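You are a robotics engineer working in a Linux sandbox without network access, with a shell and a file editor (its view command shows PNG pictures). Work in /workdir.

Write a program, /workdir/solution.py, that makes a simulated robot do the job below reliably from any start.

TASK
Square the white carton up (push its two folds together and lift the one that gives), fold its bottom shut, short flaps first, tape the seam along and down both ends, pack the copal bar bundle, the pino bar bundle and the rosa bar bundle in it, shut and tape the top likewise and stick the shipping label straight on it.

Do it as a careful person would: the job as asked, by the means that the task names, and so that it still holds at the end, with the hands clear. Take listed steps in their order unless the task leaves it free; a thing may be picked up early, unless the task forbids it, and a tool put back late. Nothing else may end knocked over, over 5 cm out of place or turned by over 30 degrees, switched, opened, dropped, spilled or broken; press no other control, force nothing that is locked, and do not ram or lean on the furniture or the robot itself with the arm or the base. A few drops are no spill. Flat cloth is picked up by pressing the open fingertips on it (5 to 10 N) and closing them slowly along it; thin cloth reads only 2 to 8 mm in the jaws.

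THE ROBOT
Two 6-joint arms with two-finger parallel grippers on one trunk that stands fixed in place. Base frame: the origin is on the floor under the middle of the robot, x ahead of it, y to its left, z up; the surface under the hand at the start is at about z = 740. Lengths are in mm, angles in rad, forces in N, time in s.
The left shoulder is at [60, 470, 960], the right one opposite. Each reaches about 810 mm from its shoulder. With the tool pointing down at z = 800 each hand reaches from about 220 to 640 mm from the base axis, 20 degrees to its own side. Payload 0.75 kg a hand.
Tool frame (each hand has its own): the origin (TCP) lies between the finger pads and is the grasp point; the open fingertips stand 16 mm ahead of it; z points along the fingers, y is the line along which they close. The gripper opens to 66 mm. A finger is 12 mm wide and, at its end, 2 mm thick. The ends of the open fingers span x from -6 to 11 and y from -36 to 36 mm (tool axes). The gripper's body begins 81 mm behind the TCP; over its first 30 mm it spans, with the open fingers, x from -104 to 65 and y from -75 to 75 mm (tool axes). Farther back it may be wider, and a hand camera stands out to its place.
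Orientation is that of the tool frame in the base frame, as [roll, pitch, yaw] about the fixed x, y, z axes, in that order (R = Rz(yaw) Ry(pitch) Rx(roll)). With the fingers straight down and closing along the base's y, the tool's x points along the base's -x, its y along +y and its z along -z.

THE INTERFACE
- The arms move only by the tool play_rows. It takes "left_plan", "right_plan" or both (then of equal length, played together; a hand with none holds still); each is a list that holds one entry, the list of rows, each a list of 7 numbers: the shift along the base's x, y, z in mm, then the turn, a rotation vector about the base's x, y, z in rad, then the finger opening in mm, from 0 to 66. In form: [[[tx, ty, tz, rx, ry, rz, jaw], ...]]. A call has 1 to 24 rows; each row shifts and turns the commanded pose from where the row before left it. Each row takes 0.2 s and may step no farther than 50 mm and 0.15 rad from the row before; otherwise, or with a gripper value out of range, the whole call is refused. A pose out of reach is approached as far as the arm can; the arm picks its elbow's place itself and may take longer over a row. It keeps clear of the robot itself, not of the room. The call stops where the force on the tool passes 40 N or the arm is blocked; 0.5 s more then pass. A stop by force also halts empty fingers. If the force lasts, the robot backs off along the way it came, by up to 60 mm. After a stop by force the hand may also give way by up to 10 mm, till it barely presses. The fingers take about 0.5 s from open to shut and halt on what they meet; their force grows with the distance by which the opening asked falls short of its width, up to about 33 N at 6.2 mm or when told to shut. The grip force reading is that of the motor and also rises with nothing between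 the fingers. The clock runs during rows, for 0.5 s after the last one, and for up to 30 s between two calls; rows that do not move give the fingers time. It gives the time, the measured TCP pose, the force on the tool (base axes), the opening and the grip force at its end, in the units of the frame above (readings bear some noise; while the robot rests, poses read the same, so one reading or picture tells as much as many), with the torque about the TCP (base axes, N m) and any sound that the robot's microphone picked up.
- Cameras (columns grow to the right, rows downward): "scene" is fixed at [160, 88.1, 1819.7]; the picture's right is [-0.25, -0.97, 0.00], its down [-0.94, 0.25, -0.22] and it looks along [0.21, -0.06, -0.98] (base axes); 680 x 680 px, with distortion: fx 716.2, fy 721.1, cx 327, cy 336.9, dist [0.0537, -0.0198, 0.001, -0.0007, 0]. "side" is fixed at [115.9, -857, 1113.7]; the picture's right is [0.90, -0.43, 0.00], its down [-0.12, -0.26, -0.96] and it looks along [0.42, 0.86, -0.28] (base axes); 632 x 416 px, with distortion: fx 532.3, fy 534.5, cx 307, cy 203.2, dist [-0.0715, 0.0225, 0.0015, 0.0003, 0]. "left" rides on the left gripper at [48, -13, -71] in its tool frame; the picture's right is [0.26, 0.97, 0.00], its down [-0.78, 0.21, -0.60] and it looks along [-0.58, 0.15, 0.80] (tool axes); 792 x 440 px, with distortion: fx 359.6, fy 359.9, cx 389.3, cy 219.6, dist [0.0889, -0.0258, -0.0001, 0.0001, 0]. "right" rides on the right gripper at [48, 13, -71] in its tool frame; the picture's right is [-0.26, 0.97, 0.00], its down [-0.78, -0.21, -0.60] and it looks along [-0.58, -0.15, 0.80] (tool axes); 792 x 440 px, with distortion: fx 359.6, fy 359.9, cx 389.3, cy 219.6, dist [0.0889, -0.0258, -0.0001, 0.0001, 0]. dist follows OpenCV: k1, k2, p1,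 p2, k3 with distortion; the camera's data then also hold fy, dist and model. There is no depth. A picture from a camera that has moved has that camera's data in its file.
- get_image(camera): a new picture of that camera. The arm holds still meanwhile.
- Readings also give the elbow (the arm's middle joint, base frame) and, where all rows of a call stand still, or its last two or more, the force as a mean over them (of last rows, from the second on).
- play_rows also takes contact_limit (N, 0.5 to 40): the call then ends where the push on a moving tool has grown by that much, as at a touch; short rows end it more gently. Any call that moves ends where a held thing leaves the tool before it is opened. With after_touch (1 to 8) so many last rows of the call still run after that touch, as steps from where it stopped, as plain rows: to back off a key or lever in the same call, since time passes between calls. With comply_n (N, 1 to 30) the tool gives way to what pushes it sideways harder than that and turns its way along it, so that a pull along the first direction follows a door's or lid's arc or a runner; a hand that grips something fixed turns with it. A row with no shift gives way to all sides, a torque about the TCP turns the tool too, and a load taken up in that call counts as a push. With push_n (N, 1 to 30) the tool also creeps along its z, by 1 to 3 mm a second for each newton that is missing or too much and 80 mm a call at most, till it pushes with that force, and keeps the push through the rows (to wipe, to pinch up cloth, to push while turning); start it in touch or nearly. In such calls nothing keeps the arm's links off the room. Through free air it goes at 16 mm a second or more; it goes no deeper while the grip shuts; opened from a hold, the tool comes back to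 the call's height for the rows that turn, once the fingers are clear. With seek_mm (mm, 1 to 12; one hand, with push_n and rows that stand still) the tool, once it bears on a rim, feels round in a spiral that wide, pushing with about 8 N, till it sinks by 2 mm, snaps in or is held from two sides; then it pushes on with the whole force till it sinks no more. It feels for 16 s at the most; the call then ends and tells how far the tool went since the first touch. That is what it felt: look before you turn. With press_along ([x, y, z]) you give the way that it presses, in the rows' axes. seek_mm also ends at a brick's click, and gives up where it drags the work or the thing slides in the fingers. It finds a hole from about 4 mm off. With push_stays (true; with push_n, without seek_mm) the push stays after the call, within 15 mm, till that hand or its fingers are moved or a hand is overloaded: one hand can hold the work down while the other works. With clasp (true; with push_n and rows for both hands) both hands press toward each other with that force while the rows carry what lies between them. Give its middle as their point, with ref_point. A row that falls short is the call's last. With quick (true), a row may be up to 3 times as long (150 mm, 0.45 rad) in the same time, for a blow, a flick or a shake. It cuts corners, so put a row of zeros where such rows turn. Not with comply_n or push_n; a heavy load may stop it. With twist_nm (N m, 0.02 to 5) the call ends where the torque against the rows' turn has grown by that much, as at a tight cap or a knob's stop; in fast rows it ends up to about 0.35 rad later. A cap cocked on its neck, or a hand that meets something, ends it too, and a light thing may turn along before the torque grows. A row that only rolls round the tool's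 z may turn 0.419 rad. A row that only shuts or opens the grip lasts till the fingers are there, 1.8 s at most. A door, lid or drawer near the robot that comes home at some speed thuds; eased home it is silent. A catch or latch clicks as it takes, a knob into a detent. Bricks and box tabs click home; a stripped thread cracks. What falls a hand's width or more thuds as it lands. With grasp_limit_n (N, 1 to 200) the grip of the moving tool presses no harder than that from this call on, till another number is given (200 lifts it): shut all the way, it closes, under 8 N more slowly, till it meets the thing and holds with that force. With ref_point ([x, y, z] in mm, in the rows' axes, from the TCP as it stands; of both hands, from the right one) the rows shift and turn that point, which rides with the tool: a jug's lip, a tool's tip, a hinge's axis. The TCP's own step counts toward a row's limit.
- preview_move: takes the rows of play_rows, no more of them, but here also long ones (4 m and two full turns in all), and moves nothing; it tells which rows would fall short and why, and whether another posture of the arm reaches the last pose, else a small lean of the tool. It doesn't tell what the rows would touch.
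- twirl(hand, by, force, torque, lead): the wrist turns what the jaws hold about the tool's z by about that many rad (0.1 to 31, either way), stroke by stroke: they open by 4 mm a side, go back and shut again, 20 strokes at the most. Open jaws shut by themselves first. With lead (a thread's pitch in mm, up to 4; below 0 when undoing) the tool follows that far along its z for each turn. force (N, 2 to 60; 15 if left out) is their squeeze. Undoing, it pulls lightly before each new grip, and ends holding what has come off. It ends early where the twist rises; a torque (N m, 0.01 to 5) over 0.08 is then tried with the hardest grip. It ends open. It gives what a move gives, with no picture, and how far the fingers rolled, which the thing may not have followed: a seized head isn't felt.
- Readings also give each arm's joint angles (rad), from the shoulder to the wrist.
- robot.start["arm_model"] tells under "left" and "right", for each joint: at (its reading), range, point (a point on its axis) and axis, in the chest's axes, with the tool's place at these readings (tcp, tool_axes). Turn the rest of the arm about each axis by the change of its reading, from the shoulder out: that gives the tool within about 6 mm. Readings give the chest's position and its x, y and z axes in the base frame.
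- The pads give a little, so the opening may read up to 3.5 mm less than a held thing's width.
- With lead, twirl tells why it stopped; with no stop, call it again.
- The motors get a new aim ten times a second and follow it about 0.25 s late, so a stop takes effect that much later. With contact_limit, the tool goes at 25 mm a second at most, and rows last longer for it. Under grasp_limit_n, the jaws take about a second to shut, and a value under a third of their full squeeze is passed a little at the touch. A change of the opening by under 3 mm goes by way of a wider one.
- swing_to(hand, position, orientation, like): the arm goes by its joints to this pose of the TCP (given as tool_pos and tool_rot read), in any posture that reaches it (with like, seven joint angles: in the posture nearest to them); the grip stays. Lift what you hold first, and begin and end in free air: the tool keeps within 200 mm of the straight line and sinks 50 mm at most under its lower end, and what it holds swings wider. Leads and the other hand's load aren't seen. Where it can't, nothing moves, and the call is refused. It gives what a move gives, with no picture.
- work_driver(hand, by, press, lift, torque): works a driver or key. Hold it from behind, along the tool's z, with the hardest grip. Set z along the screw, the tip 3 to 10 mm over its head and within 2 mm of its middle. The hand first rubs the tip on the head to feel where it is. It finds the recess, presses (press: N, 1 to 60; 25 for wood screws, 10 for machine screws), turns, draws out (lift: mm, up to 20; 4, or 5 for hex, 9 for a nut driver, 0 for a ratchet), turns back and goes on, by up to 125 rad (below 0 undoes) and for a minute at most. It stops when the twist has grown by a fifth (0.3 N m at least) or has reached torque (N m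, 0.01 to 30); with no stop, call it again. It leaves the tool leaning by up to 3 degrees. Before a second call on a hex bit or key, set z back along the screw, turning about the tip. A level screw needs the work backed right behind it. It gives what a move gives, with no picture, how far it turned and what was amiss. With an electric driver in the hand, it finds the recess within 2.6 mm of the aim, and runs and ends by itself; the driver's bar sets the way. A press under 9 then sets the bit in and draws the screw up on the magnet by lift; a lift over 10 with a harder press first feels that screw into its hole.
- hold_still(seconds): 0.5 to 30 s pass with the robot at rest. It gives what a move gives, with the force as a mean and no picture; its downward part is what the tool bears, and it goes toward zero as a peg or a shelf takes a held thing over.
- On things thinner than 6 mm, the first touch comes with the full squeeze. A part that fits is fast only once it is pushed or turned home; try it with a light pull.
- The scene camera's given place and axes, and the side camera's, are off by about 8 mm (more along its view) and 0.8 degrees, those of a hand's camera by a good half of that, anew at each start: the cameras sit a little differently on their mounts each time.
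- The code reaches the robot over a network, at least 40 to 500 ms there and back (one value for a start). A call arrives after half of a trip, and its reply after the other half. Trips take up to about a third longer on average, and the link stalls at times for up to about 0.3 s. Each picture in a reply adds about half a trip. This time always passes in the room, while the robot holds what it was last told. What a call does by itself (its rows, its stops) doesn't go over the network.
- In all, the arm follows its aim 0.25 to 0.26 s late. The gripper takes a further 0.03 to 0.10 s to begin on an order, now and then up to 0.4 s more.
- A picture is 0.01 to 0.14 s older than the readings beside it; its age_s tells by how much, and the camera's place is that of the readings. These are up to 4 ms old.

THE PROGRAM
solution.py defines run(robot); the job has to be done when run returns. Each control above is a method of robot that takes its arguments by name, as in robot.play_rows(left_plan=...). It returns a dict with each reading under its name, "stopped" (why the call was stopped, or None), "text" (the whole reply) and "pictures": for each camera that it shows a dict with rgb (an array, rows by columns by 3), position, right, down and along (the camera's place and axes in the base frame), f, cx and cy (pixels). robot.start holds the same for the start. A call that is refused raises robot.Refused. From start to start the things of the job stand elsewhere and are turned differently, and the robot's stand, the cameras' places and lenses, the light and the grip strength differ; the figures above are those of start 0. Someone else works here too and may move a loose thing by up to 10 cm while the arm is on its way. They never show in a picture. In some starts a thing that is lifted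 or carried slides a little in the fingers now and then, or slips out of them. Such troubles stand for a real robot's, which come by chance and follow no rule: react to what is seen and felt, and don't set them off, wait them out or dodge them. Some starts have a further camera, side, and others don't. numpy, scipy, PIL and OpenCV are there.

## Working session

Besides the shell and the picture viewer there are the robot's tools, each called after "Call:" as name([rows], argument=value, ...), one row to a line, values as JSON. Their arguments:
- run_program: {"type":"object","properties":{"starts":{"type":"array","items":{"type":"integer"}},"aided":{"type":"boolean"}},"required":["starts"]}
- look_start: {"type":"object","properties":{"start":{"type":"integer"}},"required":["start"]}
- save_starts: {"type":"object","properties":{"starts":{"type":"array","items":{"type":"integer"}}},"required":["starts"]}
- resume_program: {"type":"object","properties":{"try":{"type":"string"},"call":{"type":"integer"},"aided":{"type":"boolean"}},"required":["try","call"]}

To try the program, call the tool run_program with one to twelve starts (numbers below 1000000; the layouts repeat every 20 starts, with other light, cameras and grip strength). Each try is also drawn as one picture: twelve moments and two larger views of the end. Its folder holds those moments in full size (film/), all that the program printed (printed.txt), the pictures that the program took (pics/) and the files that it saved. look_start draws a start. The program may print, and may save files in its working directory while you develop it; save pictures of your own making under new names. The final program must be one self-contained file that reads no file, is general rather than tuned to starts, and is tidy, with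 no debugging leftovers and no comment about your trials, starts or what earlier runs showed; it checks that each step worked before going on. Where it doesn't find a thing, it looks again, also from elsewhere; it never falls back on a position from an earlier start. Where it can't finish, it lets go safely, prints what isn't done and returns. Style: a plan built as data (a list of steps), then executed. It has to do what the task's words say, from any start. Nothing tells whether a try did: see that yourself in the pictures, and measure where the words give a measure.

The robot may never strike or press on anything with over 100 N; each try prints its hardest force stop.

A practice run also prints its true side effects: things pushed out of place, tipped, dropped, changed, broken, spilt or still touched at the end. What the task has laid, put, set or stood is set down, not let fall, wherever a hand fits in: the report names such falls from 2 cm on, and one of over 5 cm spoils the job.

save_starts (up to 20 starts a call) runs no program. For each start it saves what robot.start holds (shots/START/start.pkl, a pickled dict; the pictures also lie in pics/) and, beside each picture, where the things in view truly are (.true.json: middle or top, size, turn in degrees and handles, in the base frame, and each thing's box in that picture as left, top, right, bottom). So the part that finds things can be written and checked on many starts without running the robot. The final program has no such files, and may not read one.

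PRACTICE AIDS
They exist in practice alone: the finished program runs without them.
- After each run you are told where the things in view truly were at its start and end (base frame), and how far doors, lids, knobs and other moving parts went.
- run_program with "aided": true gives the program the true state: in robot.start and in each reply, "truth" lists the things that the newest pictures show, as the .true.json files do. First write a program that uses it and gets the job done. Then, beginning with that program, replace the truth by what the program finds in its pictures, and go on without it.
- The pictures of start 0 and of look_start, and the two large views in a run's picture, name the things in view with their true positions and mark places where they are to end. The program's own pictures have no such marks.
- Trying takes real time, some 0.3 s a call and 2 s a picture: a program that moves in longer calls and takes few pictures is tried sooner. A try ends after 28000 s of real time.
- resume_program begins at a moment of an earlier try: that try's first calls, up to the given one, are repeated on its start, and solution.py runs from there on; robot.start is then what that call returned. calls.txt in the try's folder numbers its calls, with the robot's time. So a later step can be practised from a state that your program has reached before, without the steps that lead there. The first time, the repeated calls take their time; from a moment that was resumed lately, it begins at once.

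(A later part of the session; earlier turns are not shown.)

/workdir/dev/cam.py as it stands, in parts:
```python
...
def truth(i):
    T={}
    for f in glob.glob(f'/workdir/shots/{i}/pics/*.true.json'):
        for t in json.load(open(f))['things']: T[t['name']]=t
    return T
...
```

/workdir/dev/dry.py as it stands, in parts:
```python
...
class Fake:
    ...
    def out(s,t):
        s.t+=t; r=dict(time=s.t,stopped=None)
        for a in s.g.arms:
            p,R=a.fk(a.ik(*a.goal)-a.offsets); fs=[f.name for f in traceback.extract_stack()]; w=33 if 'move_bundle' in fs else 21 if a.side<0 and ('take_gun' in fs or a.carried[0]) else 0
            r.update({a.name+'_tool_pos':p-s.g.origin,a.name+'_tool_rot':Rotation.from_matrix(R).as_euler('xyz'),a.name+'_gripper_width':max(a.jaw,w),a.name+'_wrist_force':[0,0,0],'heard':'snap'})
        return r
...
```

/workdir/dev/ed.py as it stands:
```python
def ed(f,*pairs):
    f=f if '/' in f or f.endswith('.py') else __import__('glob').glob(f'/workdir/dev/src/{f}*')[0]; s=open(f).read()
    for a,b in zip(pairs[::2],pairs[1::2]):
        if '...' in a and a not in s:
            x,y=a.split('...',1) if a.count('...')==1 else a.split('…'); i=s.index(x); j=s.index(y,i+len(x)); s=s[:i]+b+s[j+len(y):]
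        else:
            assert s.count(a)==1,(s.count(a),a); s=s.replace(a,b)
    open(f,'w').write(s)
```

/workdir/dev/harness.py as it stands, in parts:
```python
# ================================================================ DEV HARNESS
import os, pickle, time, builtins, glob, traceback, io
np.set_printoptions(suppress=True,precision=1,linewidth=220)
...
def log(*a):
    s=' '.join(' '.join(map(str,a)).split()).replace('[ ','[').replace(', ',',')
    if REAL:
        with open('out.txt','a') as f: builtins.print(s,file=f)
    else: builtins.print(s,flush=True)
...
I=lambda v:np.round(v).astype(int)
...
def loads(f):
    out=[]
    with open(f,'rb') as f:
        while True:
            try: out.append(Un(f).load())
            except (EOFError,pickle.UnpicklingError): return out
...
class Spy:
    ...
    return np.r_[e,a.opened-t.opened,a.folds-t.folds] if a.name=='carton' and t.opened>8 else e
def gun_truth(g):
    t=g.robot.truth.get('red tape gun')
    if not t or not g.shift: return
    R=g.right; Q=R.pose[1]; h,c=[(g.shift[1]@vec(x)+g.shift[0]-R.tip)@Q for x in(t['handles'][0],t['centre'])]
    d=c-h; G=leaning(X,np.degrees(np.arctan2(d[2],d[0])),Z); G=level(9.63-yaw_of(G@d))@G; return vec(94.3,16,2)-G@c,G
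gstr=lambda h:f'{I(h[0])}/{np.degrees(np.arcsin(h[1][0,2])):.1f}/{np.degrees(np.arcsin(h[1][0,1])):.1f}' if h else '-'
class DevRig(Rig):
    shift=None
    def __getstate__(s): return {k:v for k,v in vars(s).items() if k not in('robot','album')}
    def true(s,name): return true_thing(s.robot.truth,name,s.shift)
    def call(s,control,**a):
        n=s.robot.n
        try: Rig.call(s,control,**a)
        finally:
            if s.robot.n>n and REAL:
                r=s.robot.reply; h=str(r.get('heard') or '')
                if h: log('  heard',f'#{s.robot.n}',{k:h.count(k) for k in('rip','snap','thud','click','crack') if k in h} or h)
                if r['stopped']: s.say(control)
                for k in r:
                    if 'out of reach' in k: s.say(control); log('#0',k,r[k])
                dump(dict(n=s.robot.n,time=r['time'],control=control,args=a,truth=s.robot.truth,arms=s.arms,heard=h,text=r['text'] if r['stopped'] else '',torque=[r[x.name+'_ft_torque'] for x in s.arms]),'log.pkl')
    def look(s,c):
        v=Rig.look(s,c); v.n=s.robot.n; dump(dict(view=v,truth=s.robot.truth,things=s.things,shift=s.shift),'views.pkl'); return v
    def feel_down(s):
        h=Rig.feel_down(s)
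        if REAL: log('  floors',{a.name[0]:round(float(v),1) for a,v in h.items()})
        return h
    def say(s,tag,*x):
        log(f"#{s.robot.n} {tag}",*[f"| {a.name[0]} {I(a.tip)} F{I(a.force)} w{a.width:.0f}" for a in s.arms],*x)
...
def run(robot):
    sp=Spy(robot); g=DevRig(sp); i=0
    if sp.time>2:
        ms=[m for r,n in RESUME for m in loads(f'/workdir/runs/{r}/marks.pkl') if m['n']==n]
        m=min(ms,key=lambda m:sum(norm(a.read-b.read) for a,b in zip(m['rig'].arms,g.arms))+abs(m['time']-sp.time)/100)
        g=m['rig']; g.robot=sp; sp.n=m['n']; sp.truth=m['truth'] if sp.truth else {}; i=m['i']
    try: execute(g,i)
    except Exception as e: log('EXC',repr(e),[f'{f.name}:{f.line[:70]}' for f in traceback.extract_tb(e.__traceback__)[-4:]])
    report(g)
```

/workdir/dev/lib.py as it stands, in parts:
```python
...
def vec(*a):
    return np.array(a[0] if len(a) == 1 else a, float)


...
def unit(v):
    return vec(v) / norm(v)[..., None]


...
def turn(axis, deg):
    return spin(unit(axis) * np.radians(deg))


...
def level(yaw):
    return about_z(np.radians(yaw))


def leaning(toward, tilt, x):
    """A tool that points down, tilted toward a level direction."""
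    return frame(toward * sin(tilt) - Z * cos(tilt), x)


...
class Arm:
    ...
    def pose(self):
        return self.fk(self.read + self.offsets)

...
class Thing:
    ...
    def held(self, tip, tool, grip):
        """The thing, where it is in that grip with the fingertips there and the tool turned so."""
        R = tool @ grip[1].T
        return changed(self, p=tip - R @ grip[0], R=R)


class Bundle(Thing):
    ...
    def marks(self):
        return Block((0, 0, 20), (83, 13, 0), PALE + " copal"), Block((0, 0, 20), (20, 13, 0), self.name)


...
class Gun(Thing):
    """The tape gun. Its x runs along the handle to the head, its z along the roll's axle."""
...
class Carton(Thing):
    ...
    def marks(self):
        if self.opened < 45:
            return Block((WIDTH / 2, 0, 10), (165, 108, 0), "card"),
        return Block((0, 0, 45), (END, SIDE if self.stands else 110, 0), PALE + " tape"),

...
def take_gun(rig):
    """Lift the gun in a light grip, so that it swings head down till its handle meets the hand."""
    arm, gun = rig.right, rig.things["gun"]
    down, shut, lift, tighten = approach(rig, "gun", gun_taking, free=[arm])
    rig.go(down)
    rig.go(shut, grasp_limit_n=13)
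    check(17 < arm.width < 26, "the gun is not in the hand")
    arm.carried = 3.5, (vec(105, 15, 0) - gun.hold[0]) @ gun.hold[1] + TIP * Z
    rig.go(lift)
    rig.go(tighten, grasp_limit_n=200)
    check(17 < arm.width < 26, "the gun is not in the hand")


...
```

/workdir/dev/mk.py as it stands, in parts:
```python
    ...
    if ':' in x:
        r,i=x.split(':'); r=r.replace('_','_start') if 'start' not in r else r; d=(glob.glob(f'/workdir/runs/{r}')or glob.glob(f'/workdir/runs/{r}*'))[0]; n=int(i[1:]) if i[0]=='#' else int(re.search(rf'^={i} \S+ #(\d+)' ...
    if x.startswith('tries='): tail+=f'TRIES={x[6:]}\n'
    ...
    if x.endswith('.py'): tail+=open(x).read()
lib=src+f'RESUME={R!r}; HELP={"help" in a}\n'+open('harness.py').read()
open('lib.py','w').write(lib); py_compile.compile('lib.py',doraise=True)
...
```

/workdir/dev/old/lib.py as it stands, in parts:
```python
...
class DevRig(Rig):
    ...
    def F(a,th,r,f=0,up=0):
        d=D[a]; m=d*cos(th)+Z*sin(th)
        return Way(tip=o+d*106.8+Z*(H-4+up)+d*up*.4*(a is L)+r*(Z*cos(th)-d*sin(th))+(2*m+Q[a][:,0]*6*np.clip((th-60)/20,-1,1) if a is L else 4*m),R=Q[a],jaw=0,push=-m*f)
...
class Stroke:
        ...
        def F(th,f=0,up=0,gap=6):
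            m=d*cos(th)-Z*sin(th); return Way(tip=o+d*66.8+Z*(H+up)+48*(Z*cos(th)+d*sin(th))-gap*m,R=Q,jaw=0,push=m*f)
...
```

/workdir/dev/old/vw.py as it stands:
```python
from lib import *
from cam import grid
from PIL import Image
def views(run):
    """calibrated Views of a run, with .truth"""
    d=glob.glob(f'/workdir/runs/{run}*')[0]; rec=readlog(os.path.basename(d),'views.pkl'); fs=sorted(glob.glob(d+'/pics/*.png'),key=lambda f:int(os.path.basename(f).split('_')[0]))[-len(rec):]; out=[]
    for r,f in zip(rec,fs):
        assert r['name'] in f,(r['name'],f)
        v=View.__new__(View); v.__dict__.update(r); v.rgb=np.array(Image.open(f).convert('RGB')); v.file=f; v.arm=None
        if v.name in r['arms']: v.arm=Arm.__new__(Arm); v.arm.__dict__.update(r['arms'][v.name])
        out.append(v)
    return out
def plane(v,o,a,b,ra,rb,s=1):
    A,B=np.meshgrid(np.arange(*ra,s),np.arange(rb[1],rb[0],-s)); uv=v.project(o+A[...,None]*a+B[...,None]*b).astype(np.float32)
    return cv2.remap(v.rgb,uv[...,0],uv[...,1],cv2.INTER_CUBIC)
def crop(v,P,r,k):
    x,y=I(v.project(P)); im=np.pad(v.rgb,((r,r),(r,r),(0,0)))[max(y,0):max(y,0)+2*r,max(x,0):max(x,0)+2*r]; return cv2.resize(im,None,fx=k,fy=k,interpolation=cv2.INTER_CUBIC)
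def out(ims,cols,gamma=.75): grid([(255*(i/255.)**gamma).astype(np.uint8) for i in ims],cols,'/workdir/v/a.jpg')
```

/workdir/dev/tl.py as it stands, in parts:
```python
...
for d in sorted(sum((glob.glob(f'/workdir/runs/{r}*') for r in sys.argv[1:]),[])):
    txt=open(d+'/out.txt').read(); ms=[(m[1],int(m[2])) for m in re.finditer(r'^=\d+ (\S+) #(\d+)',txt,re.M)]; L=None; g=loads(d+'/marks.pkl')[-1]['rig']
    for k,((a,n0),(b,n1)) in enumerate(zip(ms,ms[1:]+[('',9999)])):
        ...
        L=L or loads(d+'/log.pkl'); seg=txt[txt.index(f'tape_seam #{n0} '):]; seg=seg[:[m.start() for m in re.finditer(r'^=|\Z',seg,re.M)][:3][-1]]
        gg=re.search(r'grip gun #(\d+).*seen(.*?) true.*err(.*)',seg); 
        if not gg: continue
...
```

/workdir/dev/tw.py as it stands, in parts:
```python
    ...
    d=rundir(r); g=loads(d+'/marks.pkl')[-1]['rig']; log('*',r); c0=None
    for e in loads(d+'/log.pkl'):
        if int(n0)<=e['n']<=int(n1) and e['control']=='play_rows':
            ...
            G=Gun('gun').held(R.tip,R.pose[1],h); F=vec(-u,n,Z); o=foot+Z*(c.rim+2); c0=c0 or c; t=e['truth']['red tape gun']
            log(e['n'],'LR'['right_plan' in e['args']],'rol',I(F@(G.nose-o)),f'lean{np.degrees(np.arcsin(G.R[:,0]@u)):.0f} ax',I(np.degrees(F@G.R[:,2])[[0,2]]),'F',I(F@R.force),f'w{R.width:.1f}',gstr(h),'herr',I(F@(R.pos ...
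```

View /workdir/v/a.jpg

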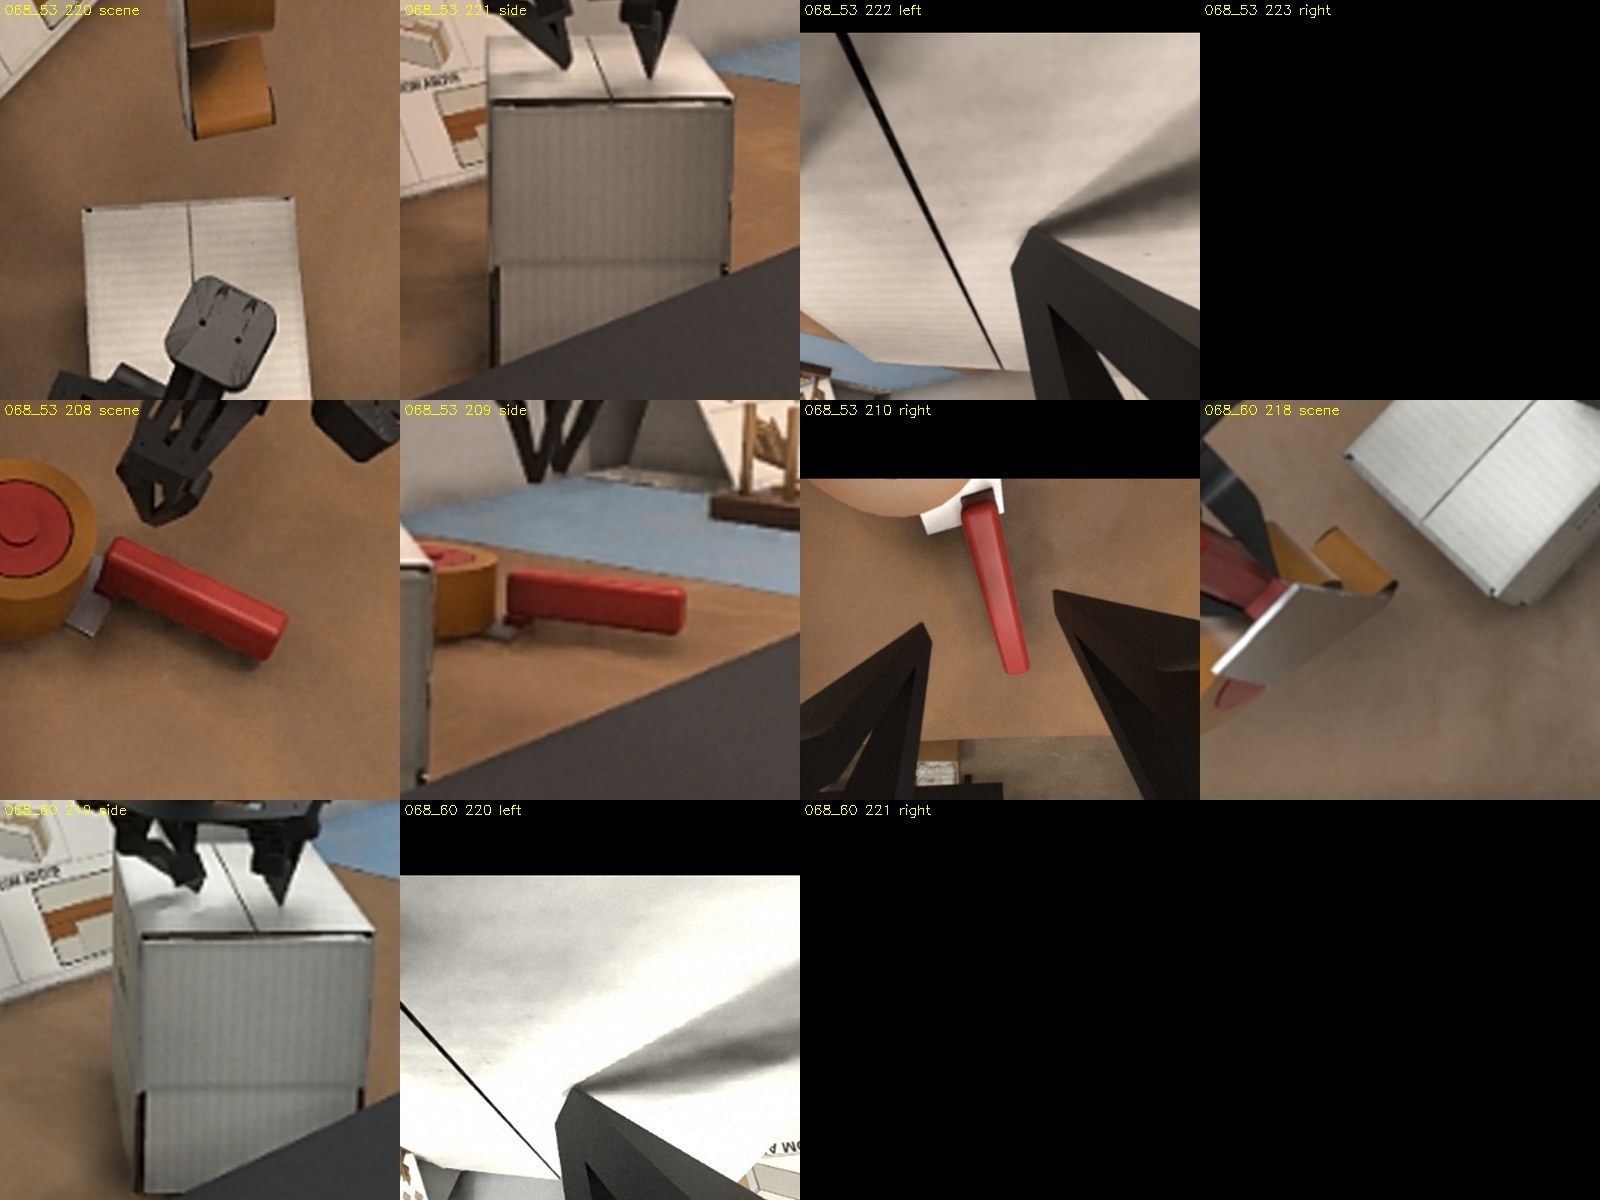

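```bash
cd /workdir/dev && export OMP_NUM_THREADS=1 && python3 - <<'E'
from ed import ed
s=open('harness.py').read()
old=s[s.index('def gun_truth(g):'):s.index('class DevRig')]
new='''def gun_truth(g):
    t=g.robot.truth.get('red tape gun')
    if not t or not g.shift: return
    R=g.right; Q=R.pose[1]; h,c=[(g.shift[1]@vec(x)+g.shift[0]-R.tip)@Q for x in(t['handles'][0],t['centre'])]
    def rot(x): return turn(X,x[2])@level(x[1])@leaning(X,x[0],Z)
    def res(x):
        G=rot(x); return np.r_[57*(unit(G@(c-h))-unit(vec(94.3,16,2))),np.degrees(np.arccos((Q@G.T)[2,2]))-t['tilt'],x[2]/12]
    G=rot(least_squares(res,[47,0,0]).x); return vec(94.3,16,2)-G@c,G
def gstr(h):
    if not h: return '-'
    G=h[1]; return f'{I(h[0])}/{np.degrees(np.arcsin(G[0,2])):.1f}/{np.degrees(np.arcsin(G[0,1])):.1f}/t{np.degrees(np.arcsin(G[2,1])):.0f}'
'''
open('harness.py','w').write(s.replace(old,new))
E
./mk.py; cat > tx.py <<'E'
# tx.py RUN..: true hold after lowering at the wall and after sticking
from vw import *
import re
for d in sorted(sum((glob.glob(f'/workdir/runs/{r}*') for r in sys.argv[1:]),[])):
    txt=open(d+'/out.txt').read(); L=None; g=loads(d+'/marks.pkl')[-1]['rig']
    for m in re.finditer(r'grip gun #(\d+)',txt):
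        L=L or loads(d+'/log.pkl'); s=''
        for e in [e for e in L if e['n']>int(m[1]) and 'right_plan' in e['args']][:2]:
            g.left,g.right=g.arms=e['arms']; g.robot=Spy.__new__(Spy); g.robot.truth=e['truth']; c=g.true('carton'); foot,u,n=c.axes; h=gun_truth(g); R=g.right
            G=Gun('gun').held(R.tip,R.pose[1],h); F=vec(-u,n,Z); o=foot+Z*(c.rim+2)
            s+=f" | {gstr(h)} w{R.width} {I(F@(G.nose-o))} ax{I(np.degrees(F@G.R[:,2])[[0,2]])}"+'~'*e['heard'].count('rip')
        log(d[-11:-8]+d[-3:].replace('t','_'),m[1],s)
E
python3 tx.py 067 068; sed -n '/^def fit/,/^def /p;/^def grip_on/,$p' src/45_sight.py
```

```text
23 06:24
def fit(thing, views, others, spread, axes=np.eye(3), reaches=(24, 12, 6, 4)):
    """The thing, nudged till its outline lies on the edges in the views.

    spread tells how far its shift (3), turn (3) and shape (5) may be off.
    """
    spread = np.pad(vec(spread), (0, 11 - len(spread)))
    freedoms = np.diag(spread)[spread > 0]
    x = np.zeros(len(freedoms))
    for reach in reaches:
        index, local, out, offsets, edge, pixel = outline_edges(thing.nudged(x @ freedoms, axes), views, others, reach)
        here, *moved = (on_parts(thing.nudged(y @ freedoms, axes).blocks(), index, local)
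                        for y in (x, *(x + 0.01 * np.eye(len(x)))))
        J = np.stack([((points - here) * out).sum(1) / 0.01 for points in moved], 1)
        dx = 0 * x
        for blur in reach * np.geomspace(0.6, 0.25, 8):
            variance = blur**2 + 0.5 * pixel**2
            odds = edge * np.exp(-(offsets - (J @ dx)[:, None]) ** 2 / (2 * variance[:, None])) + 1e-9
            weight = 0.3 * odds.sum(1) / (odds.sum(1) + 0.6) / variance
            found = (odds * offsets).sum(1) / odds.sum(1)
            dx = np.linalg.solve(J.T @ (J * weight[:, None]) + np.eye(len(x)), J.T @ (weight * found) - x)
        x += dx
    return thing.nudged(x @ freedoms, axes)


def reshaped(thing, views, others):
def grip_on(rig, arm, name, grip, spread, watching, slides=(0,)):
    """How the hand truly holds the named thing, which it should have in that grip; None if that is not seen."""
    views, others = rig.glance(*watching), rig.blocks(name)
    thing = rig.things[name].held(arm.tip, arm.pose[1], grip)
    fits = [fit(thing.shifted(thing.R[:, 0] * slide), views, others, spread, thing.R) for slide in slides]
    thing = likeliest(fits, views, others)
    return thing.grip(arm.tip, arm.pose[1]) if support(thing, views, others) > 0.33 else None


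Traceback (most recent call last):
  File "/workdir/dev/tx.py", line 9, in <module>
    g.left,g.right=g.arms=e['arms']; g.robot=Spy.__new__(Spy); g.robot.truth=e['truth']; c=g.true('carton'); foot,u,n=c.axes; h=gun_truth(g); R=g.right
                                                                                                                                ~~~~~~~~~^^^
  File "/workdir/dev/lib.py", line 2183, in gun_truth
    G=rot(least_squares(res,[47,0,0]).x); return vec(94.3,16,2)-G@c,G
          ^^^^^^^^^^^^^
NameError: name 'least_squares' is not defined
```

```bash
cd /workdir/dev && export OMP_NUM_THREADS=1 && sed -i 's/^import os, pickle, time, builtins, glob, traceback, io/&\nfrom scipy.optimize import least_squares/' harness.py && ./mk.py && python3 tx.py 067 068; cat src/45_sight.py | sed -n '1,75p'
```

```text
23 06:24
067_48 238 | [45 0 -23]/48.9/-2.2/t-0 w21.6 [-122 6 -18] ax[0 -2] | [45 -1 -22]/49.0/-2.3/t3 w21.6 [-102 8 14] ax[3 0]
067_48 303 | [46 0 -25]/47.7/-2.6/t-1 w21.6 [-122 1 -21] ax[0 -3] | [47 -2 -24]/48.0/-3.6/t2 w21.6 [-104 5 11] ax[3 -1]
067_50 177 | [45 -1 -20]/49.0/-2.1/t2 w21.6 [-122 8 -21] ax[2 -7]~ | [45 -3 -19]/50.1/-2.1/t6 w21.6 [-100 15 16] ax[7 -6]~
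067_51 269 | [49 -2 -21]/47.1/-3.5/t-2 w22.0 [-123 4 -22] ax[-1 -3] | [47 -4 -21]/48.3/-3.0/t3 w21.9 [-104 12 11] ax[4 -1]
067_51 334 | [49 -2 -23]/46.3/-6.0/t-7 w22.3 [-124 -7 -26] ax[-6 -6] | [48 -3 -22]/46.6/-5.6/t-2 w22.3 [-112 -4 8] ax[-1 -1]
067_52 219 | [50 1 -24]/48.3/-2.6/t1 w21.9 [-123 3 -20] ax[0 -1]~ | [51 -1 -25]/49.0/-2.4/t3 w21.9 [-98 4 13] ax[3 0]~
067_52 434 | [46 1 -23]/48.4/-2.5/t0 w21.9 [-123 2 -21] ax[-1 -1]~~ | [47 -2 -24]/50.1/-2.1/t4 w21.9 [-99 6 12] ax[4 0]
067_55 202 | [44 1 -19]/49.9/-2.4/t1 w21.8 [-123 9 -22] ax[1 -1]~ | [44 1 -19]/50.1/-1.9/t3 w21.8 [-98 9 12] ax[2 0]~
067_55 437 | [45 1 -20]/49.0/-2.2/t0 w21.8 [-122 3 -21] ax[0 -1]~ | [46 -1 -20]/50.5/-2.0/t5 w21.8 [-101 10 12] ax[5 0]~
067_56 239 | [42 2 -17]/52.8/-2.6/t1 w21.8 [-123 8 -20] ax[2 -1]~~ | [42 1 -18]/53.2/-2.7/t3 w21.8 [-99 7 13] ax[4 0]~
067_57 157 | [47 -4 -16]/50.2/-0.5/t1 w21.8 [-122 4 -12] ax[2 -1] | [46 -5 -16]/51.4/-0.8/t4 w21.8 [-100 9 18] ax[6 -1]
067_57 219 | [42 -4 -16]/51.0/-1.6/t1 w21.8 [-123 9 -20] ax[3 -2]~~ | [42 -4 -16]/50.4/-1.3/t3 w21.8 [-98 8 12] ax[5 -1]~
067_57 431 | [46 -4 -9]/54.3/-1.2/t1 w21.8 [-123 11 -13] ax[2 -2]~ | [47 -4 -8]/54.8/-1.3/t4 w21.8 [-101 14 18] ax[6 -1]
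067_57 493 | [44 -4 -17]/49.0/-1.1/t2 w21.8 [-123 9 -19] ax[2 -1]~~~ | [44 -4 -17]/49.3/-1.4/t3 w21.8 [-101 13 12] ax[4 -1]~
068_48 220 | [43 -1 -23]/48.7/-1.6/t1 w21.6 [-140 4 -53] ax[2 0] | [42 0 -24]/47.8/-4.0/t-1 w21.8 [-123 1 -28] ax[-1 -2]~
068_48 286 | [44 -1 -24]/48.5/-1.6/t1 w21.6 [-140 5 -54] ax[3 -1] | [43 -1 -24]/47.4/-6.4/t1 w22.1 [-124 4 -31] ax[1 -2]~
068_48 517 | [43 0 -26]/47.7/-1.4/t-1 w21.6 [-139 3 -53] ax[2 -3] | [42 0 -26]/47.1/-6.0/t-1 w22.1 [-123 6 -26] ax[1 -4]~~
068_48 583 | [42 0 -26]/47.6/-1.3/t-4 w21.6 [-138 1 -53] ax[1 -5] | [41 0 -25]/47.4/-7.1/t-3 w22.1 [-123 7 -28] ax[-1 -6]~~
068_49 238 | [49 -3 -21]/49.4/-0.0/t1 w21.7 [-138 5 -50] ax[2 0] | [49 -4 -20]/48.9/-2.3/t1 w21.9 [-123 6 -19] ax[1 -1]~~
068_49 463 | [49 -3 -24]/46.8/-0.7/t-1 w21.6 [-141 9 -50] ax[2 -3] | [49 -3 -25]/46.1/-3.1/t-2 w21.7 [-122 4 -23] ax[0 -4]~
068_51 210 | [50 -2 -21]/47.4/-0.6/t-4 w22.0 [-139 4 -48] ax[-1 -4] | [49 -2 -21]/47.5/-6.6/t-2 w22.6 [-124 8 -27] ax[-1 -4]
068_51 445 | [51 0 -27]/44.4/-3.7/t-8 w20.9 [-139 -8 -50] ax[-5 -6] | [50 -1 -27]/42.4/-7.4/t-10 w23.0 [-123 -12 -25] ax[-10 -8]~~
068_51 511 | [50 -2 -21]/47.2/-1.0/t-1 w21.7 [-140 3 -50] ax[1 -6] | [49 -2 -23]/45.0/-6.9/t-3 w23.0 [-122 -2 -35] ax[-4 -8]~~
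068_53 223 | [48 -1 -22]/45.8/-0.1/t-7 w21.7 [-136 -15 -50] ax[-5 -8] | [48 -2 -23]/46.0/-6.5/t-8 w22.0 [-124 -9 -32] ax[-6 -10]
068_53 315 | [48 -2 -27]/43.2/-0.4/t-5 w19.4 [-132 -10 -49] ax[-3 -4] | [46 -2 -28]/41.7/-6.6/t-8 w20.9 [-122 -14 -42] ax[-8 -7]
068_54 246 | [44 0 -19]/50.8/-1.5/t1 w21.8 [-141 6 -54] ax[3 -4] | [45 0 -18]/50.5/-3.2/t0 w21.8 [-123 5 -25] ax[1 -5]~~
068_54 488 | [44 0 -18]/51.0/-1.0/t0 w21.8 [-139 9 -52] ax[2 -1] | [44 -1 -18]/50.7/-3.7/t1 w21.8 [-123 9 -25] ax[0 -2]~~
068_56 218 | [41 2 -18]/49.7/-0.8/t1 w21.6 [-138 2 -49] ax[1 0] | [41 2 -18]/50.9/-3.6/t2 w22.2 [-122 8 -27] ax[2 -1]~~
068_58 208 | [44 1 -19]/52.0/-0.9/t0 w21.8 [-138 3 -45] ax[3 -1] | [43 0 -20]/52.5/-3.4/t1 w21.9 [-122 4 -22] ax[2 -2]~~
068_58 462 | [43 -1 -19]/53.1/-0.5/t1 w21.8 [-137 3 -44] ax[3 -5] | [44 0 -19]/52.8/-3.6/t0 w22.1 [-123 4 -18] ax[0 -7]~~
068_60 221 | [45 -1 -18]/49.8/-1.4/t1 w21.6 [-140 6 -52] ax[1 0] | [44 -1 -19]/49.8/-2.9/t0 w21.9 [-122 6 -25] ax[0 -1]~~
068_60 452 | [50 -1 -22]/47.7/-0.6/t-2 w21.6 [-140 7 -51] ax[-1 -2] | [49 -1 -23]/47.8/-3.8/t-2 w21.9 [-123 7 -22] ax[-2 -3]~~~
# ---------------------------------------------------------------- seeing

CELL = 4.0
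BENCH_GRID = np.stack(np.meshgrid(np.arange(100, 900, CELL), np.arange(-820, 560, CELL), TABLE,
                                  indexing="ij"), -1)[:, :, 0]


def white_of(views):
    """The colour in which a camera shows white card; if that is overexposed, the bench tells it."""
    points = BENCH_GRID[50:160:2, 90:280:2]
    pixels = 1.0 + np.concatenate([v.rgb[tuple(v.pixels(points[v.shows(points)]).astype(int))] for v in views])
    brownest = np.argsort(pixels[:, 0] / pixels[:, 2])[int(0.65 * len(pixels)):int(0.9 * len(pixels))]
    white = np.median(pixels[brownest], 0) / (0.57, 0.46, 0.363)
    card = pixels[norm(pixels / white - 1) < 0.2]
    return np.median(card, 0) if len(card) > 200 and white.max() < 245 else white


def evidence(views, points, paints, screens=()):
    """From 1 where all the views show the points in those colours to -1 where they show others."""
    votes, weights = 0, 0.02
    for view in views:
        weight = view.shows(points, screens) * unit(view.p - points)[..., 2] ** 2
        votes = votes + weight * (2 * view.painted(points, paints) - 1)
        weights = weights + weight
    return votes / weights


def sightings(thing, views, others, within=2000):
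    """Yield the thing, placed where its marks and a rim of bare bench fit the views best, then next best."""
    marks = thing.marks
    cells = int(max(norm(mark.p[:2]) + norm(mark.half) for mark in marks) / CELL) + 6
    near = np.abs(BENCH_GRID - thing.foot) < within + cells * CELL
    grid = BENCH_GRID[near[:, 0, 0]][:, near[0, :, 1]]
    taken = np.any([block.distance(grid) < 12 for block in others], 0)
    maps = [np.where(taken, -float(paints != "bench"), evidence(views, grid + Z * height, paints, others))
            for height, paints in [(mark.p[2], mark.paints) for mark in marks] + [(0, "bench")]]
    patch = np.stack(np.mgrid[-cells:cells + 1, -cells:cells + 1, :1], -1)[:, :, 0] * CELL
    scores = []
    for yaw in thing.yaws:
        gaps = [mark.distance(patch @ level(yaw) + Z * mark.p[2]) for mark in marks]
        shapes = [gap < 1 for gap in gaps] + [np.abs(np.min(gaps, 0) - 14) < 6]
        *inside, rim = (cv2.filter2D(m, -1, shape / shape.sum(), borderType=cv2.BORDER_CONSTANT)
                        for m, shape in zip(maps, shapes))
        scores.append(np.mean(inside, 0) + np.min(inside, 0) + rim)
    scores = vec(scores)
    for _ in range(4):
        k, i, j = np.unravel_index(scores.argmax(), scores.shape)
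        yield thing.placed(*grid[i, j, :2], thing.yaws[k])
        alike = np.abs(wrap(vec(thing.yaws) - thing.yaws[k], 360)) < 50
        scores[alike[:, None, None] & (norm(grid - grid[i, j]) < 60)] = -np.inf


def outline_profiles(parts, view, others, reach):
    """Look across the parts' outline, wherever the view shows it, for edges within reach.

    Gives for each point its part, its place in that part, the direction across the outline,
    the offsets that were looked at, how much like an edge each is, and the size of a pixel.
    """
    rows = vec([[i, *row] for i, part in enumerate(parts) for row in part.outline((view.p - part.p) @ part.R)])
    index, local = rows[:, 0].astype(int), rows[:, 1:4]
    points = on_parts(parts, index, local)
    out = unit(np.cross(on_parts(parts, index, local + rows[:, 4:]) - points, points - view.p))
    out *= np.sign(((points - on_parts(parts, index, 0 * local)) * out).sum(1))[:, None]
    depth, rays = norm(points - view.p), unit(points + 2.5 * out - view.p)
    seen = view.shows(points, others)
    for i, part in enumerate(parts):
        alike = vec([15 if other.paints == part.paints else -8 for other in parts])
        seen &= (index == i) | (part.depth(view.p, rays) > depth + alike[index])
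    index, local, points, out, pixel = (a[seen] for a in (index, local, points, out, depth / view.K[0, 0]))
    step = np.maximum(0.8 * pixel, reach / 22)
    offsets = np.outer(step, np.arange(-24, 25))
    line = points[:, None] + offsets[..., None] * out[:, None]
    colour, own = view.colours(line), view.painted(line, "")
    for paints in {part.paints for part in parts}:
        some = np.isin(index, [i for i, part in enumerate(parts) if part.paints == paints])
```

```bash
cd /workdir/dev && export OMP_NUM_THREADS=1 && cat > ty.py <<'E'
# ty.py RUN..: true hold through take_gun
from vw import *
import re
for d in sorted(sum((glob.glob(f'/workdir/runs/{r}*') for r in sys.argv[1:]),[])):
    txt=open(d+'/out.txt').read(); ms=[(m[1],int(m[2])) for m in re.finditer(r'^=\d+ (\S+) #(\d+)',txt,re.M)]; L=None; g=loads(d+'/marks.pkl')[-1]['rig']
    for k,((a,n0),(b,n1)) in enumerate(zip(ms,ms[1:]+[('',9999)])):
        if a!='take_gun': continue
        L=L or loads(d+'/log.pkl'); s=''; on=0
        for e in L:
            if n0<e['n']<=n1+2 and 'right_plan' in e['args']:
                on+=bool(on or 'grasp_limit_n' in e['args'])
                if on in(1,2,3,5):
                    g.left,g.right=g.arms=e['arms']; g.robot=Spy.__new__(Spy); g.robot.truth=e['truth']; h=gun_truth(g); R=g.right
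                    s+=f" | {gstr(h)} w{R.width}"
        log(d[-11:-8]+d[-3:].replace('t','_'),n0,s)
E
python3 ty.py 068; grep -h survey ../runs/068*/out.txt | grep front | cut -c1-100
```

```text
068_48 201 | [36 -2 -22]/0.4/0.5/t-0 w22.1 | [44 -1 -22]/47.9/-1.3/t-2 w21.8 | [44 -1 -23]/47.9/-0.9/t-2 w21.6 | [44 2 -23]/47.6/-0.9/t-5 w21.6
068_48 267 | [38 -1 -22]/0.5/0.0/t0 w21.8 | [46 0 -24]/47.2/-1.0/t-5 w21.8 | [45 0 -24]/47.0/-1.3/t-6 w21.6 | [45 2 -23]/47.2/-1.3/t-5 w21.6
068_48 498 | [35 -1 -23]/0.3/-0.1/t-0 w21.8 | [43 0 -25]/46.3/-1.1/t-6 w21.8 | [44 0 -25]/46.0/-0.8/t-6 w21.6 | [43 3 -25]/46.3/-0.9/t-7 w21.6
068_48 564 | [35 -2 -24]/0.2/-0.4/t-0 w21.8 | [44 0 -25]/46.4/-1.0/t-6 w22.1 | [43 0 -25]/45.9/-1.1/t-6 w21.6 | [43 1 -24]/46.1/-1.1/t-6 w21.6
068_49 219 | [40 2 -21]/0.5/-0.9/t0 w21.9 | [46 4 -23]/48.9/-0.9/t-2 w21.9 | [46 4 -23]/48.8/-0.7/t-2 w21.7 | [47 -2 -21]/48.6/0.1/t-4 w21.7
068_49 444 | [38 3 -24]/0.4/-1.4/t-0 w21.9 | [46 4 -27]/46.1/-0.7/t-5 w21.8 | [47 5 -27]/46.0/-0.8/t-5 w21.6 | [48 -2 -25]/46.1/-0.3/t-6 w21.6
068_50 161 | [39 1 -23]/0.5/-11.2/t-0 w24.4 | [45 0 -23]/49.1/-1.2/t-3 w21.8 | [45 1 -23]/48.9/-0.2/t-4 w21.6
068_51 191 | [39 2 -22]/0.7/-1.7/t0 w21.9 | [46 2 -26]/47.2/-0.2/t-6 w22.2 | [46 3 -25]/47.0/-1.0/t-6 w22.0 | [47 1 -23]/47.1/-0.3/t-9 w22.0
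068_51 426 | [40 3 -24]/0.6/-2.5/t-0 w22.1 | [47 4 -29]/44.4/-4.6/t-9 w21.3 | [46 4 -29]/44.4/-4.4/t-9 w21.1 | [48 3 -28]/44.4/-4.3/t-13 w20.9
068_51 492 | [38 3 -22]/0.7/-3.7/t-0 w22.4 | [46 3 -26]/47.4/-0.7/t-6 w21.8 | [46 4 -27]/47.1/-1.0/t-6 w21.7 | [47 1 -24]/47.1/-0.4/t-6 w21.7
068_53 204 | [38 -3 -23]/0.5/0.2/t0 w22.0 | [46 -2 -27]/46.4/-1.3/t-6 w22.0 | [45 -1 -28]/46.1/-1.1/t-7 w21.7 | [49 1 -22]/44.8/-0.7/t-11 w22.0
068_53 296 | [34 -2 -25]/0.4/-0.7/t0 w20.1 | [45 -1 -33]/43.2/-0.9/t-6 w19.8 | [44 0 -33]/43.2/-0.8/t-6 w19.4 | [47 2 -27]/41.8/-0.5/t-11 w19.4
068_54 227 | [40 -2 -20]/0.6/-0.5/t0 w21.8 | [45 -2 -20]/49.7/-1.1/t-3 w21.8 | [45 -2 -20]/49.5/-1.3/t-2 w21.8 | [45 2 -19]/49.6/-1.0/t-4 w21.8
068_54 469 | [40 -2 -19]/0.3/-0.0/t0 w22.2 | [45 -1 -18]/49.9/-0.7/t-5 w21.8 | [45 0 -19]/49.8/-0.9/t-6 w21.8 | [45 3 -18]/50.2/-0.9/t-6 w21.8
068_56 199 | [37 0 -22]/0.6/-1.0/t-0 w21.8 | [45 0 -24]/49.1/-0.8/t-4 w21.8 | [44 1 -23]/48.5/-0.9/t-6 w21.6 | [43 3 -20]/49.6/-1.0/t-5 w21.6
068_56 431 | [37 0 -20]/0.6/-1.4/t-0 w21.8 | [124 49 191]/1.4/2.2/t0 w0.0 | [124 48 258]/2.5/2.1/t1 w10.0 | [10 124 280]/-0.8/7.4/t0 w10.0
068_56 464 | [38 -1 -20]/0.6/-1.4/t-0 w21.8 | [58 -3 79]/1.9/-2.8/t1 w0.0 | [57 -3 139]/1.7/-3.1/t1 w10.0 | [21 142 272]/-0.0/10.9/t-2 w10.0
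068_58 189 | [36 1 -19]/0.3/-1.5/t0 w21.9 | [41 4 -20]/50.9/-1.3/t-6 w21.9 | [42 3 -19]/51.4/-0.7/t-5 w21.8 | [43 0 -21]/52.1/-0.7/t-3 w21.8
068_58 443 | [35 1 -18]/0.3/-2.3/t0 w21.9 | [41 3 -19]/51.9/-0.6/t-4 w21.9 | [41 4 -19]/51.6/-0.5/t-7 w21.8 | [42 -1 -21]/52.2/-0.6/t-4 w21.8
068_60 202 | [42 0 -20]/0.6/-0.4/t0 w21.9 | [48 3 -23]/47.3/-1.2/t-6 w21.9 | [48 3 -23]/47.3/-1.6/t-6 w21.9 | [45 0 -21]/49.6/-0.7/t-3 w21.6
068_60 433 | [41 1 -21]/0.7/-2.0/t0 w21.9 | [48 2 -24]/46.5/-1.2/t-5 w21.9 | [48 2 -24]/46.8/-1.1/t-5 w21.6 | [49 1 -25]/46.9/-1.1/t-6 w21.6
survey z-0.7 front 276.0
survey z-2.0 front 188.0
survey z-1.5 front 188.0
survey z1.5 front 228.0
survey z-3.2 front 224.0
survey z-0.7 front 188.0 leaflet[1 -62 0 0]
survey z0.3 front 224.0
survey z0.9 front 220.0
survey z-4.6 front 192.0 copal[-3 1 0 0]
survey z0.4 front 232.0
```

```bash
cd /workdir/dev && sed -n '/^=7/,$p' ../runs/068_start50/out.txt | cut -c1-170; echo; sed -n '/^=5/,$p' ../runs/068_start59/out.txt | cut -c1-170; cat src/35_room.py | sed -n '60,205p'
```

```text
=7 stand_up #106 215s [376 -148 -83] k0 z69 o92 f[0 0 0 0]
choose work [337 -168 -52] m12 16s
see carton #112 [378 -151 -83] k0 z68 o93 f[0 0 0 0] s[8] moved[1 -3 0] err[2 -3 0 0 1 0 0 0 0]
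see carton #122 [339 -158 -16] k-90 z113 o85 f[2 -4 -2 0] s[6,6,0] moved[-1 11 6] err[0 0 -1 0 0 1 -3 -2 0]
=8 bring #122 266s [339 -158 -15] k-90 z114 o85 f[0 -1 0 0]
choose work [337 -132 -46] m8 27s
see carton #129 [338 -158 -16] k-90 z113 o84 f[2 0 -2 2] s[5,5,1] moved[-1 0 0] err[-1 0 -1 0 -1 2 1 -2 2]
see carton #139 [338 -132 -46] k-90 z113 o89 f[2 -2 -3 1] s[8] moved[1 0 0] err[1 1 -1 0 0 2 -2 -3 1]
=9 fold_short_flaps #139 328s [337 -132 -46] k-90 z114 o90 f[0 0 0 0]
see carton #150 [342 -137 -46] k-90 z113 o88 f[2 91 -2 87] s[8] moved[4 -5 0] err[1 1 -1 0 0 2 -1 -2 -2]
=10 fold_long_flaps #150 361s [341 -137 -46] k-90 z114 o88 f[0 92 0 89]
see carton #161 [343 -133 -51] k-90 z113 o87 f[90 90 90 90] s[8] moved[2 4 -5] err[1 1 -1 0 0 0 -2 0 0]
=11 take_gun #161 393s [343 -134 -51] k-90 z114 o87 f[90 92 90 90]
see gun #166 [308 -502 -5] s[7,7] moved[0 0 0] err[0 1 0 1]
=12 tape_seam #171 419s [343 -133 -51] k-90 z114 o87 f[90 92 90 90]
plan tape the seam (5,-60,48) m-12 r.reach[86]
!! Could not tape the bottom: there is no room to tape the seam.
see gun #180 [307 -492 -18] s[8] moved[0 10 -12] err[0 -1 -1 0]
see carton #187 [341 -131 -51] k-89 z114 o87 f[52 75 52 87] s[6,8,8] moved[-3 1 0] err[1 1 0 0 0 -2 -17 -2 -1] BAD
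=8 bring #187 448s [340 -132 -51] k-90 z114 o88 f[53 92 53 89]
choose work [337 -168 -46] m10 26s
see carton #194 [339 -165 -42] k-90 z114 o87 f[51 92 54 90] s[8] moved[2 3 4] err[0 0 0 0 0 -2 0 1 1]
see carton #201 [338 -166 -42] k-89 z113 o87 f[51 92 53 91] s[8] moved[1 2 4] err[0 0 -1 0 0 -2 0 0 2]
see carton #208 [337 -167 -43] k-90 z114 o87 f[52 92 51 88] s[8] moved[0 0 0] err[0 0 0 0 0 -1 0 -2 0]
choose work [337 -168 -46] m10 25s
see carton #215 [335 -168 -43] k-90 z113 o87 f[51 92 53 90] s[8] moved[-2 0 3] err[0 0 -1 0 0 -2 0 0 1]
see carton #222 [335 -168 -43] k-90 z114 o87 f[52 92 51 88] s[7,7] moved[0 0 0] err[0 0 0 0 0 -1 0 -2 0]
choose work [337 -168 -46] m10 25s
!! Could not place the carton to shut its bottom: the carton does not stay where it is put.
see carton #231 [335 -168 -43] k-90 z114 o87 f[52 92 51 88] s[8] moved[0 0 0] err[0 0 0 0 0 -1 0 -2 -1]
=8 bring #231 598s [335 -169 -42] k-90 z114 o87 f[53 92 53 89]
choose work [337 -168 -46] m10 24s
see carton #238 [337 -166 -42] k-90 z113 o87 f[51 90 54 90] s[7,7] moved[0 2 4] err[0 0 -1 0 0 -2 -2 1 1]
see carton #246 [337 -166 -42] k-90 z114 o87 f[52 91 51 88] s[8] moved[0 0 0] err[0 0 0 0 0 -1 -1 -2 0]
choose work [337 -168 -46] m10 21s
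see carton #253 [339 -166 -43] k-90 z113 o87 f[51 92 53 90] s[8] moved[2 2 3] err[0 0 -1 0 0 -2 0 0 1]
see carton #260 [339 -166 -43] k-90 z114 o87 f[52 92 51 88] s[8] moved[0 0 0] err[0 0 0 0 0 -1 0 -2 0]
choose work [337 -168 -46] m10 20s
!! Could not place the carton to shut its bottom: the carton does not stay where it is put.
see carton #269 [339 -166 -43] k-90 z114 o87 f[52 92 51 88] s[8] moved[0 0 0] err[0 0 0 0 0 -1 0 -2 -1]
!! Not done: place the carton to shut its bottom; fold the short bottom flaps; fold the long bottom flaps; take the tape gun for the bottom; tape the bottom; lay the tape
END [338 -167 -42] k-90 z114 o87 f[53 92 53 89] low [0 0 1 0] copal[-303 422 0]/42/0 pino[-246 237 0]/42/0 rosa[-275 360 0]/39/0 label[-99 346 75]/57/0
END #269 729s real 1103 cpu 221

=5 bring #89 166s
choose work [395 -136 -84] m11 1s
see carton #95 [361 -151 -123] s[8] moved[-1 1 0] err[-1 1 2 0]
see carton #104 [395 -132 -88] s[9] moved[0 4 -4] err[0 0 3 0]
=6 square_up #104 190s [395 -132 -87]
see carton #110 [393 -131 -88] s[9] moved[-2 0 0] err[-2 0 4 -1]
floors {'l': -1.0,'r': 0.7}
see carton #134 [399 -58 -91] k0 z72 o29 f[0 0 0 0] s[1,3,3,3,8] moved[6 73 -3] err[-1 1 3 0 -1 0 0 0 0]
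!! Could not square the carton: the carton is not square.
see carton #143 [399 -59 -91] k0 z71 o29 f[0 0 0 0] s[9] moved[0 0 0] err[-1 0 2 0 0 0 0 0 0]
=5 bring #143 268s [400 -59 -91] k-0 z69 o30 f[0 0 0 0]
=6 square_up #143 268s
plan square the carton (33,25,-15) m-57 thing
!! Could not square the carton: there is no room to square the carton.
see carton #152 [399 -59 -91] k0 z71 o30 f[0 0 0 0] s[9] moved[0 0 0] err[-1 0 2 0 0 0 0 0 0]
!! Not done: square the carton; stand the carton bottom up; place the carton to shut its bottom; fold the short bottom flaps; fold the long bottom flaps; take the tape gu
END [400 -59 -91] k-0 z69 o30 f[0 0 0 0] low [0 0 0 0] copal[-310 132 0]/-86/0 pino[-273 -6 0]/1/0 rosa[-290 -103 0]/28/0 label[-174 88 75]/-73/0
END #152 284s real 455 cpu 40

    Fingers and cargo, but no other part, may meet the bench and the blocks that are touched.
    """
    count, bodies = max(map(len, ways.values())), []
    for arm, route in ways.items():
        p, R, jaw = poses(arm, route, count)
        yield arm.slack(p, R)
        q = arm.ik(p, R)
        leaps = np.abs(np.diff(q, axis=0, prepend=q[:1]))
        leaps[[i for i, way in enumerate(route) if way.hop]] = 0
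        yield 60 * (1.6 - leaps)
        bodies.append(balls(arm, p, R, jaw, (cargo or {}).get(arm)))
    for body in bodies:
        bare = body[:, :FOREARM_BALLS + len(HAND_BALLS)]
        yield 4 * (bare[..., 2] - bare[..., 3] - TABLE)   # heights are known best
        for some, part in ((STAND, *blocks), body), (touched, bare):
            for block in some:
                yield block.distance(part[..., :3]) - part[..., 3]
    for a, b in itertools.combinations(bodies, 2):
        yield norm(a[:, :, None, :3] - b[:, None, :, :3]) - a[:, :, None, 3] - b[:, None, :, 3] - 6


def passage(ways, blocks, cargo):
    """The least margin of a move, where a tight place at its very start or end is no fault."""
    steps = np.max([norm(np.diff(poses(arm, route, max(map(len, ways.values())))[0], axis=0))
                    for arm, route in ways.items()], 0)
    gone = np.r_[0, np.cumsum(steps + 5)]
    near_start, near_end = np.clip(1.5 - gone / 60, 0, 1), np.clip(1.5 - (gone[-1] - gone) / 60, 0, 1)
    least = np.inf
    for margin in margins(ways, blocks, cargo=cargo):
        m = margin.reshape(len(gone), -1).min(1)
        excuse = np.maximum(np.maximum(near_start, m == m[0]) * max(12 - m[0], 0),
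                            np.maximum(near_end, m == m[-1]) * max(12 - m[-1], 0))
        least = min(least, (m + excuse).min())
    return least


def within_reach(arm, p, R):
    """The pose, or one near it that the arm can take."""
    stretch = p - HAND * R[:, 2] - arm.shoulder
    q = arm.ik(p - unit(stretch) * max(norm(stretch) - REACH + 14, 0), R) - arm.offsets
    return arm.fk(np.clip(q, JOINT_MIN + 0.045, JOINT_MAX - 0.045) + arm.offsets)


def detours(arm, p, R, jaw, speed):
    """Routes of a free hand to a pose, turning its joints evenly, the plainest first."""
    def lifted(p, R, up, back=0):
        return within_reach(arm, p + Z * up + unit((parked(arm)[0] - p) * [1, 1, 0] + 1e-3) * back, R)

    def through(*vias):
        route, stops = [], (arm.goal, *vias, (p, R))
        for a, b in zip(stops, stops[1:]):
            qa, qb = arm.ik(*a), arm.ik(*b)
            count = int(norm((qb - qa) * [1.3, 1.3, 1, 0.8, 1, 0.8]) / 0.13) + 1
            for t in fractions(count):
                here = arm.fk(qa + t * (qb - qa))
                sag = a[0][2] + t * (b[0][2] - a[0][2]) - here[0][2]
                route.append(Way(*(lifted(*here, sag) if sag > 2 else here), jaw, speed=speed))
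        return route

    here = arm.goal
    return [through(), through(lifted(*here, 70), lifted(p, R, 50)),
            through(lifted(*here, 160), lifted(p, R, 130)),
            through(lifted(*here, 50), lifted(*here, 110, 130), lifted(p, R, 110, 130), lifted(p, R, 50)),
            through(lifted(*here, 90), lifted(*here, 150, 90), parked(arm), lifted(p, R, 150, 90), lifted(p, R, 70))]


def best(margin, options, enough=-np.inf):
    """The first of the options with ample room, or else the one with the most, and that room.

    margin(option, enough) may cut its work short once it knows that it gives less than enough.
    """
    found, most = None, -np.inf
    for option in options:
        room = margin(option, max(most, enough))
        if room > most:
            found, most = option, room
        if most >= AMPLE:
            break
    return found, most


def least(rooms, enough):
    found = np.inf
    for room in rooms:
        found = min(found, np.min(room))
        if found <= enough:
            break
    return found


def choose(what, margin, options):
    option, room = best(margin, options)
    if room < -3:
        raise Trouble(f"there is no room to {what}")
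    return option


def mixes(*choices):
    """All combinations of the choices, those of early entries first."""
    picks = sorted(itertools.product(*(range(len(c)) for c in choices)), key=sum)
    return [tuple(c[i] for c, i in zip(choices, pick)) for pick in picks]


class Motion:
    """One thing to do with the hands, in variants.

    Put before a function that yields its phases, whose last arguments are picked from the choices.
    """

    def __init__(self, purpose, *choices, touches=()):
        self.purpose, self.options, self.touches = purpose, mixes(*choices), touches

    def __call__(self, phases):
        self.phases = phases
        return self

    def rooms(self, rig, *arguments):
        ways = {}
        for phase in self.phases(rig, *arguments):
            done = max(map(len, ways.values()), default=0)
            for arm, route in phase.items():
                before = ways.get(arm, route[:1] * done)
                ways[arm] = before + [stay()] * (done - len(before)) + route
        states = dict.fromkeys(way.leaves for route in ways.values() for way in route if way.leaves)
        moved = {thing.name for thing in states}
        blocks = rig.blocks(*moved, *self.touches)
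        yield from margins(ways, blocks, [b for name in self.touches for b in rig.things[name].firm_blocks()])
        for name in moved:
            before = clearance(rig.things[name], blocks + [STAND])
            gaps = (clearance(thing, blocks + [STAND]) for thing in states if thing.name == name)
            yield from (2 * gap - AMPLE for gap in gaps if gap < before - 1)

    def margin(self, rig, *arguments):
        return lambda option, enough: least(self.rooms(rig, *arguments, *option), enough)

    def room(self, rig, *arguments, enough=-np.inf):
        return best(self.margin(rig, *arguments), self.options, enough)[1]

    def variant(self, rig, *arguments):
        return choose(self.purpose, self.margin(rig, *arguments), self.options)

    def plan(self, rig, *arguments):
        return list(self.phases(rig, *arguments, *self.variant(rig, *arguments)))
```

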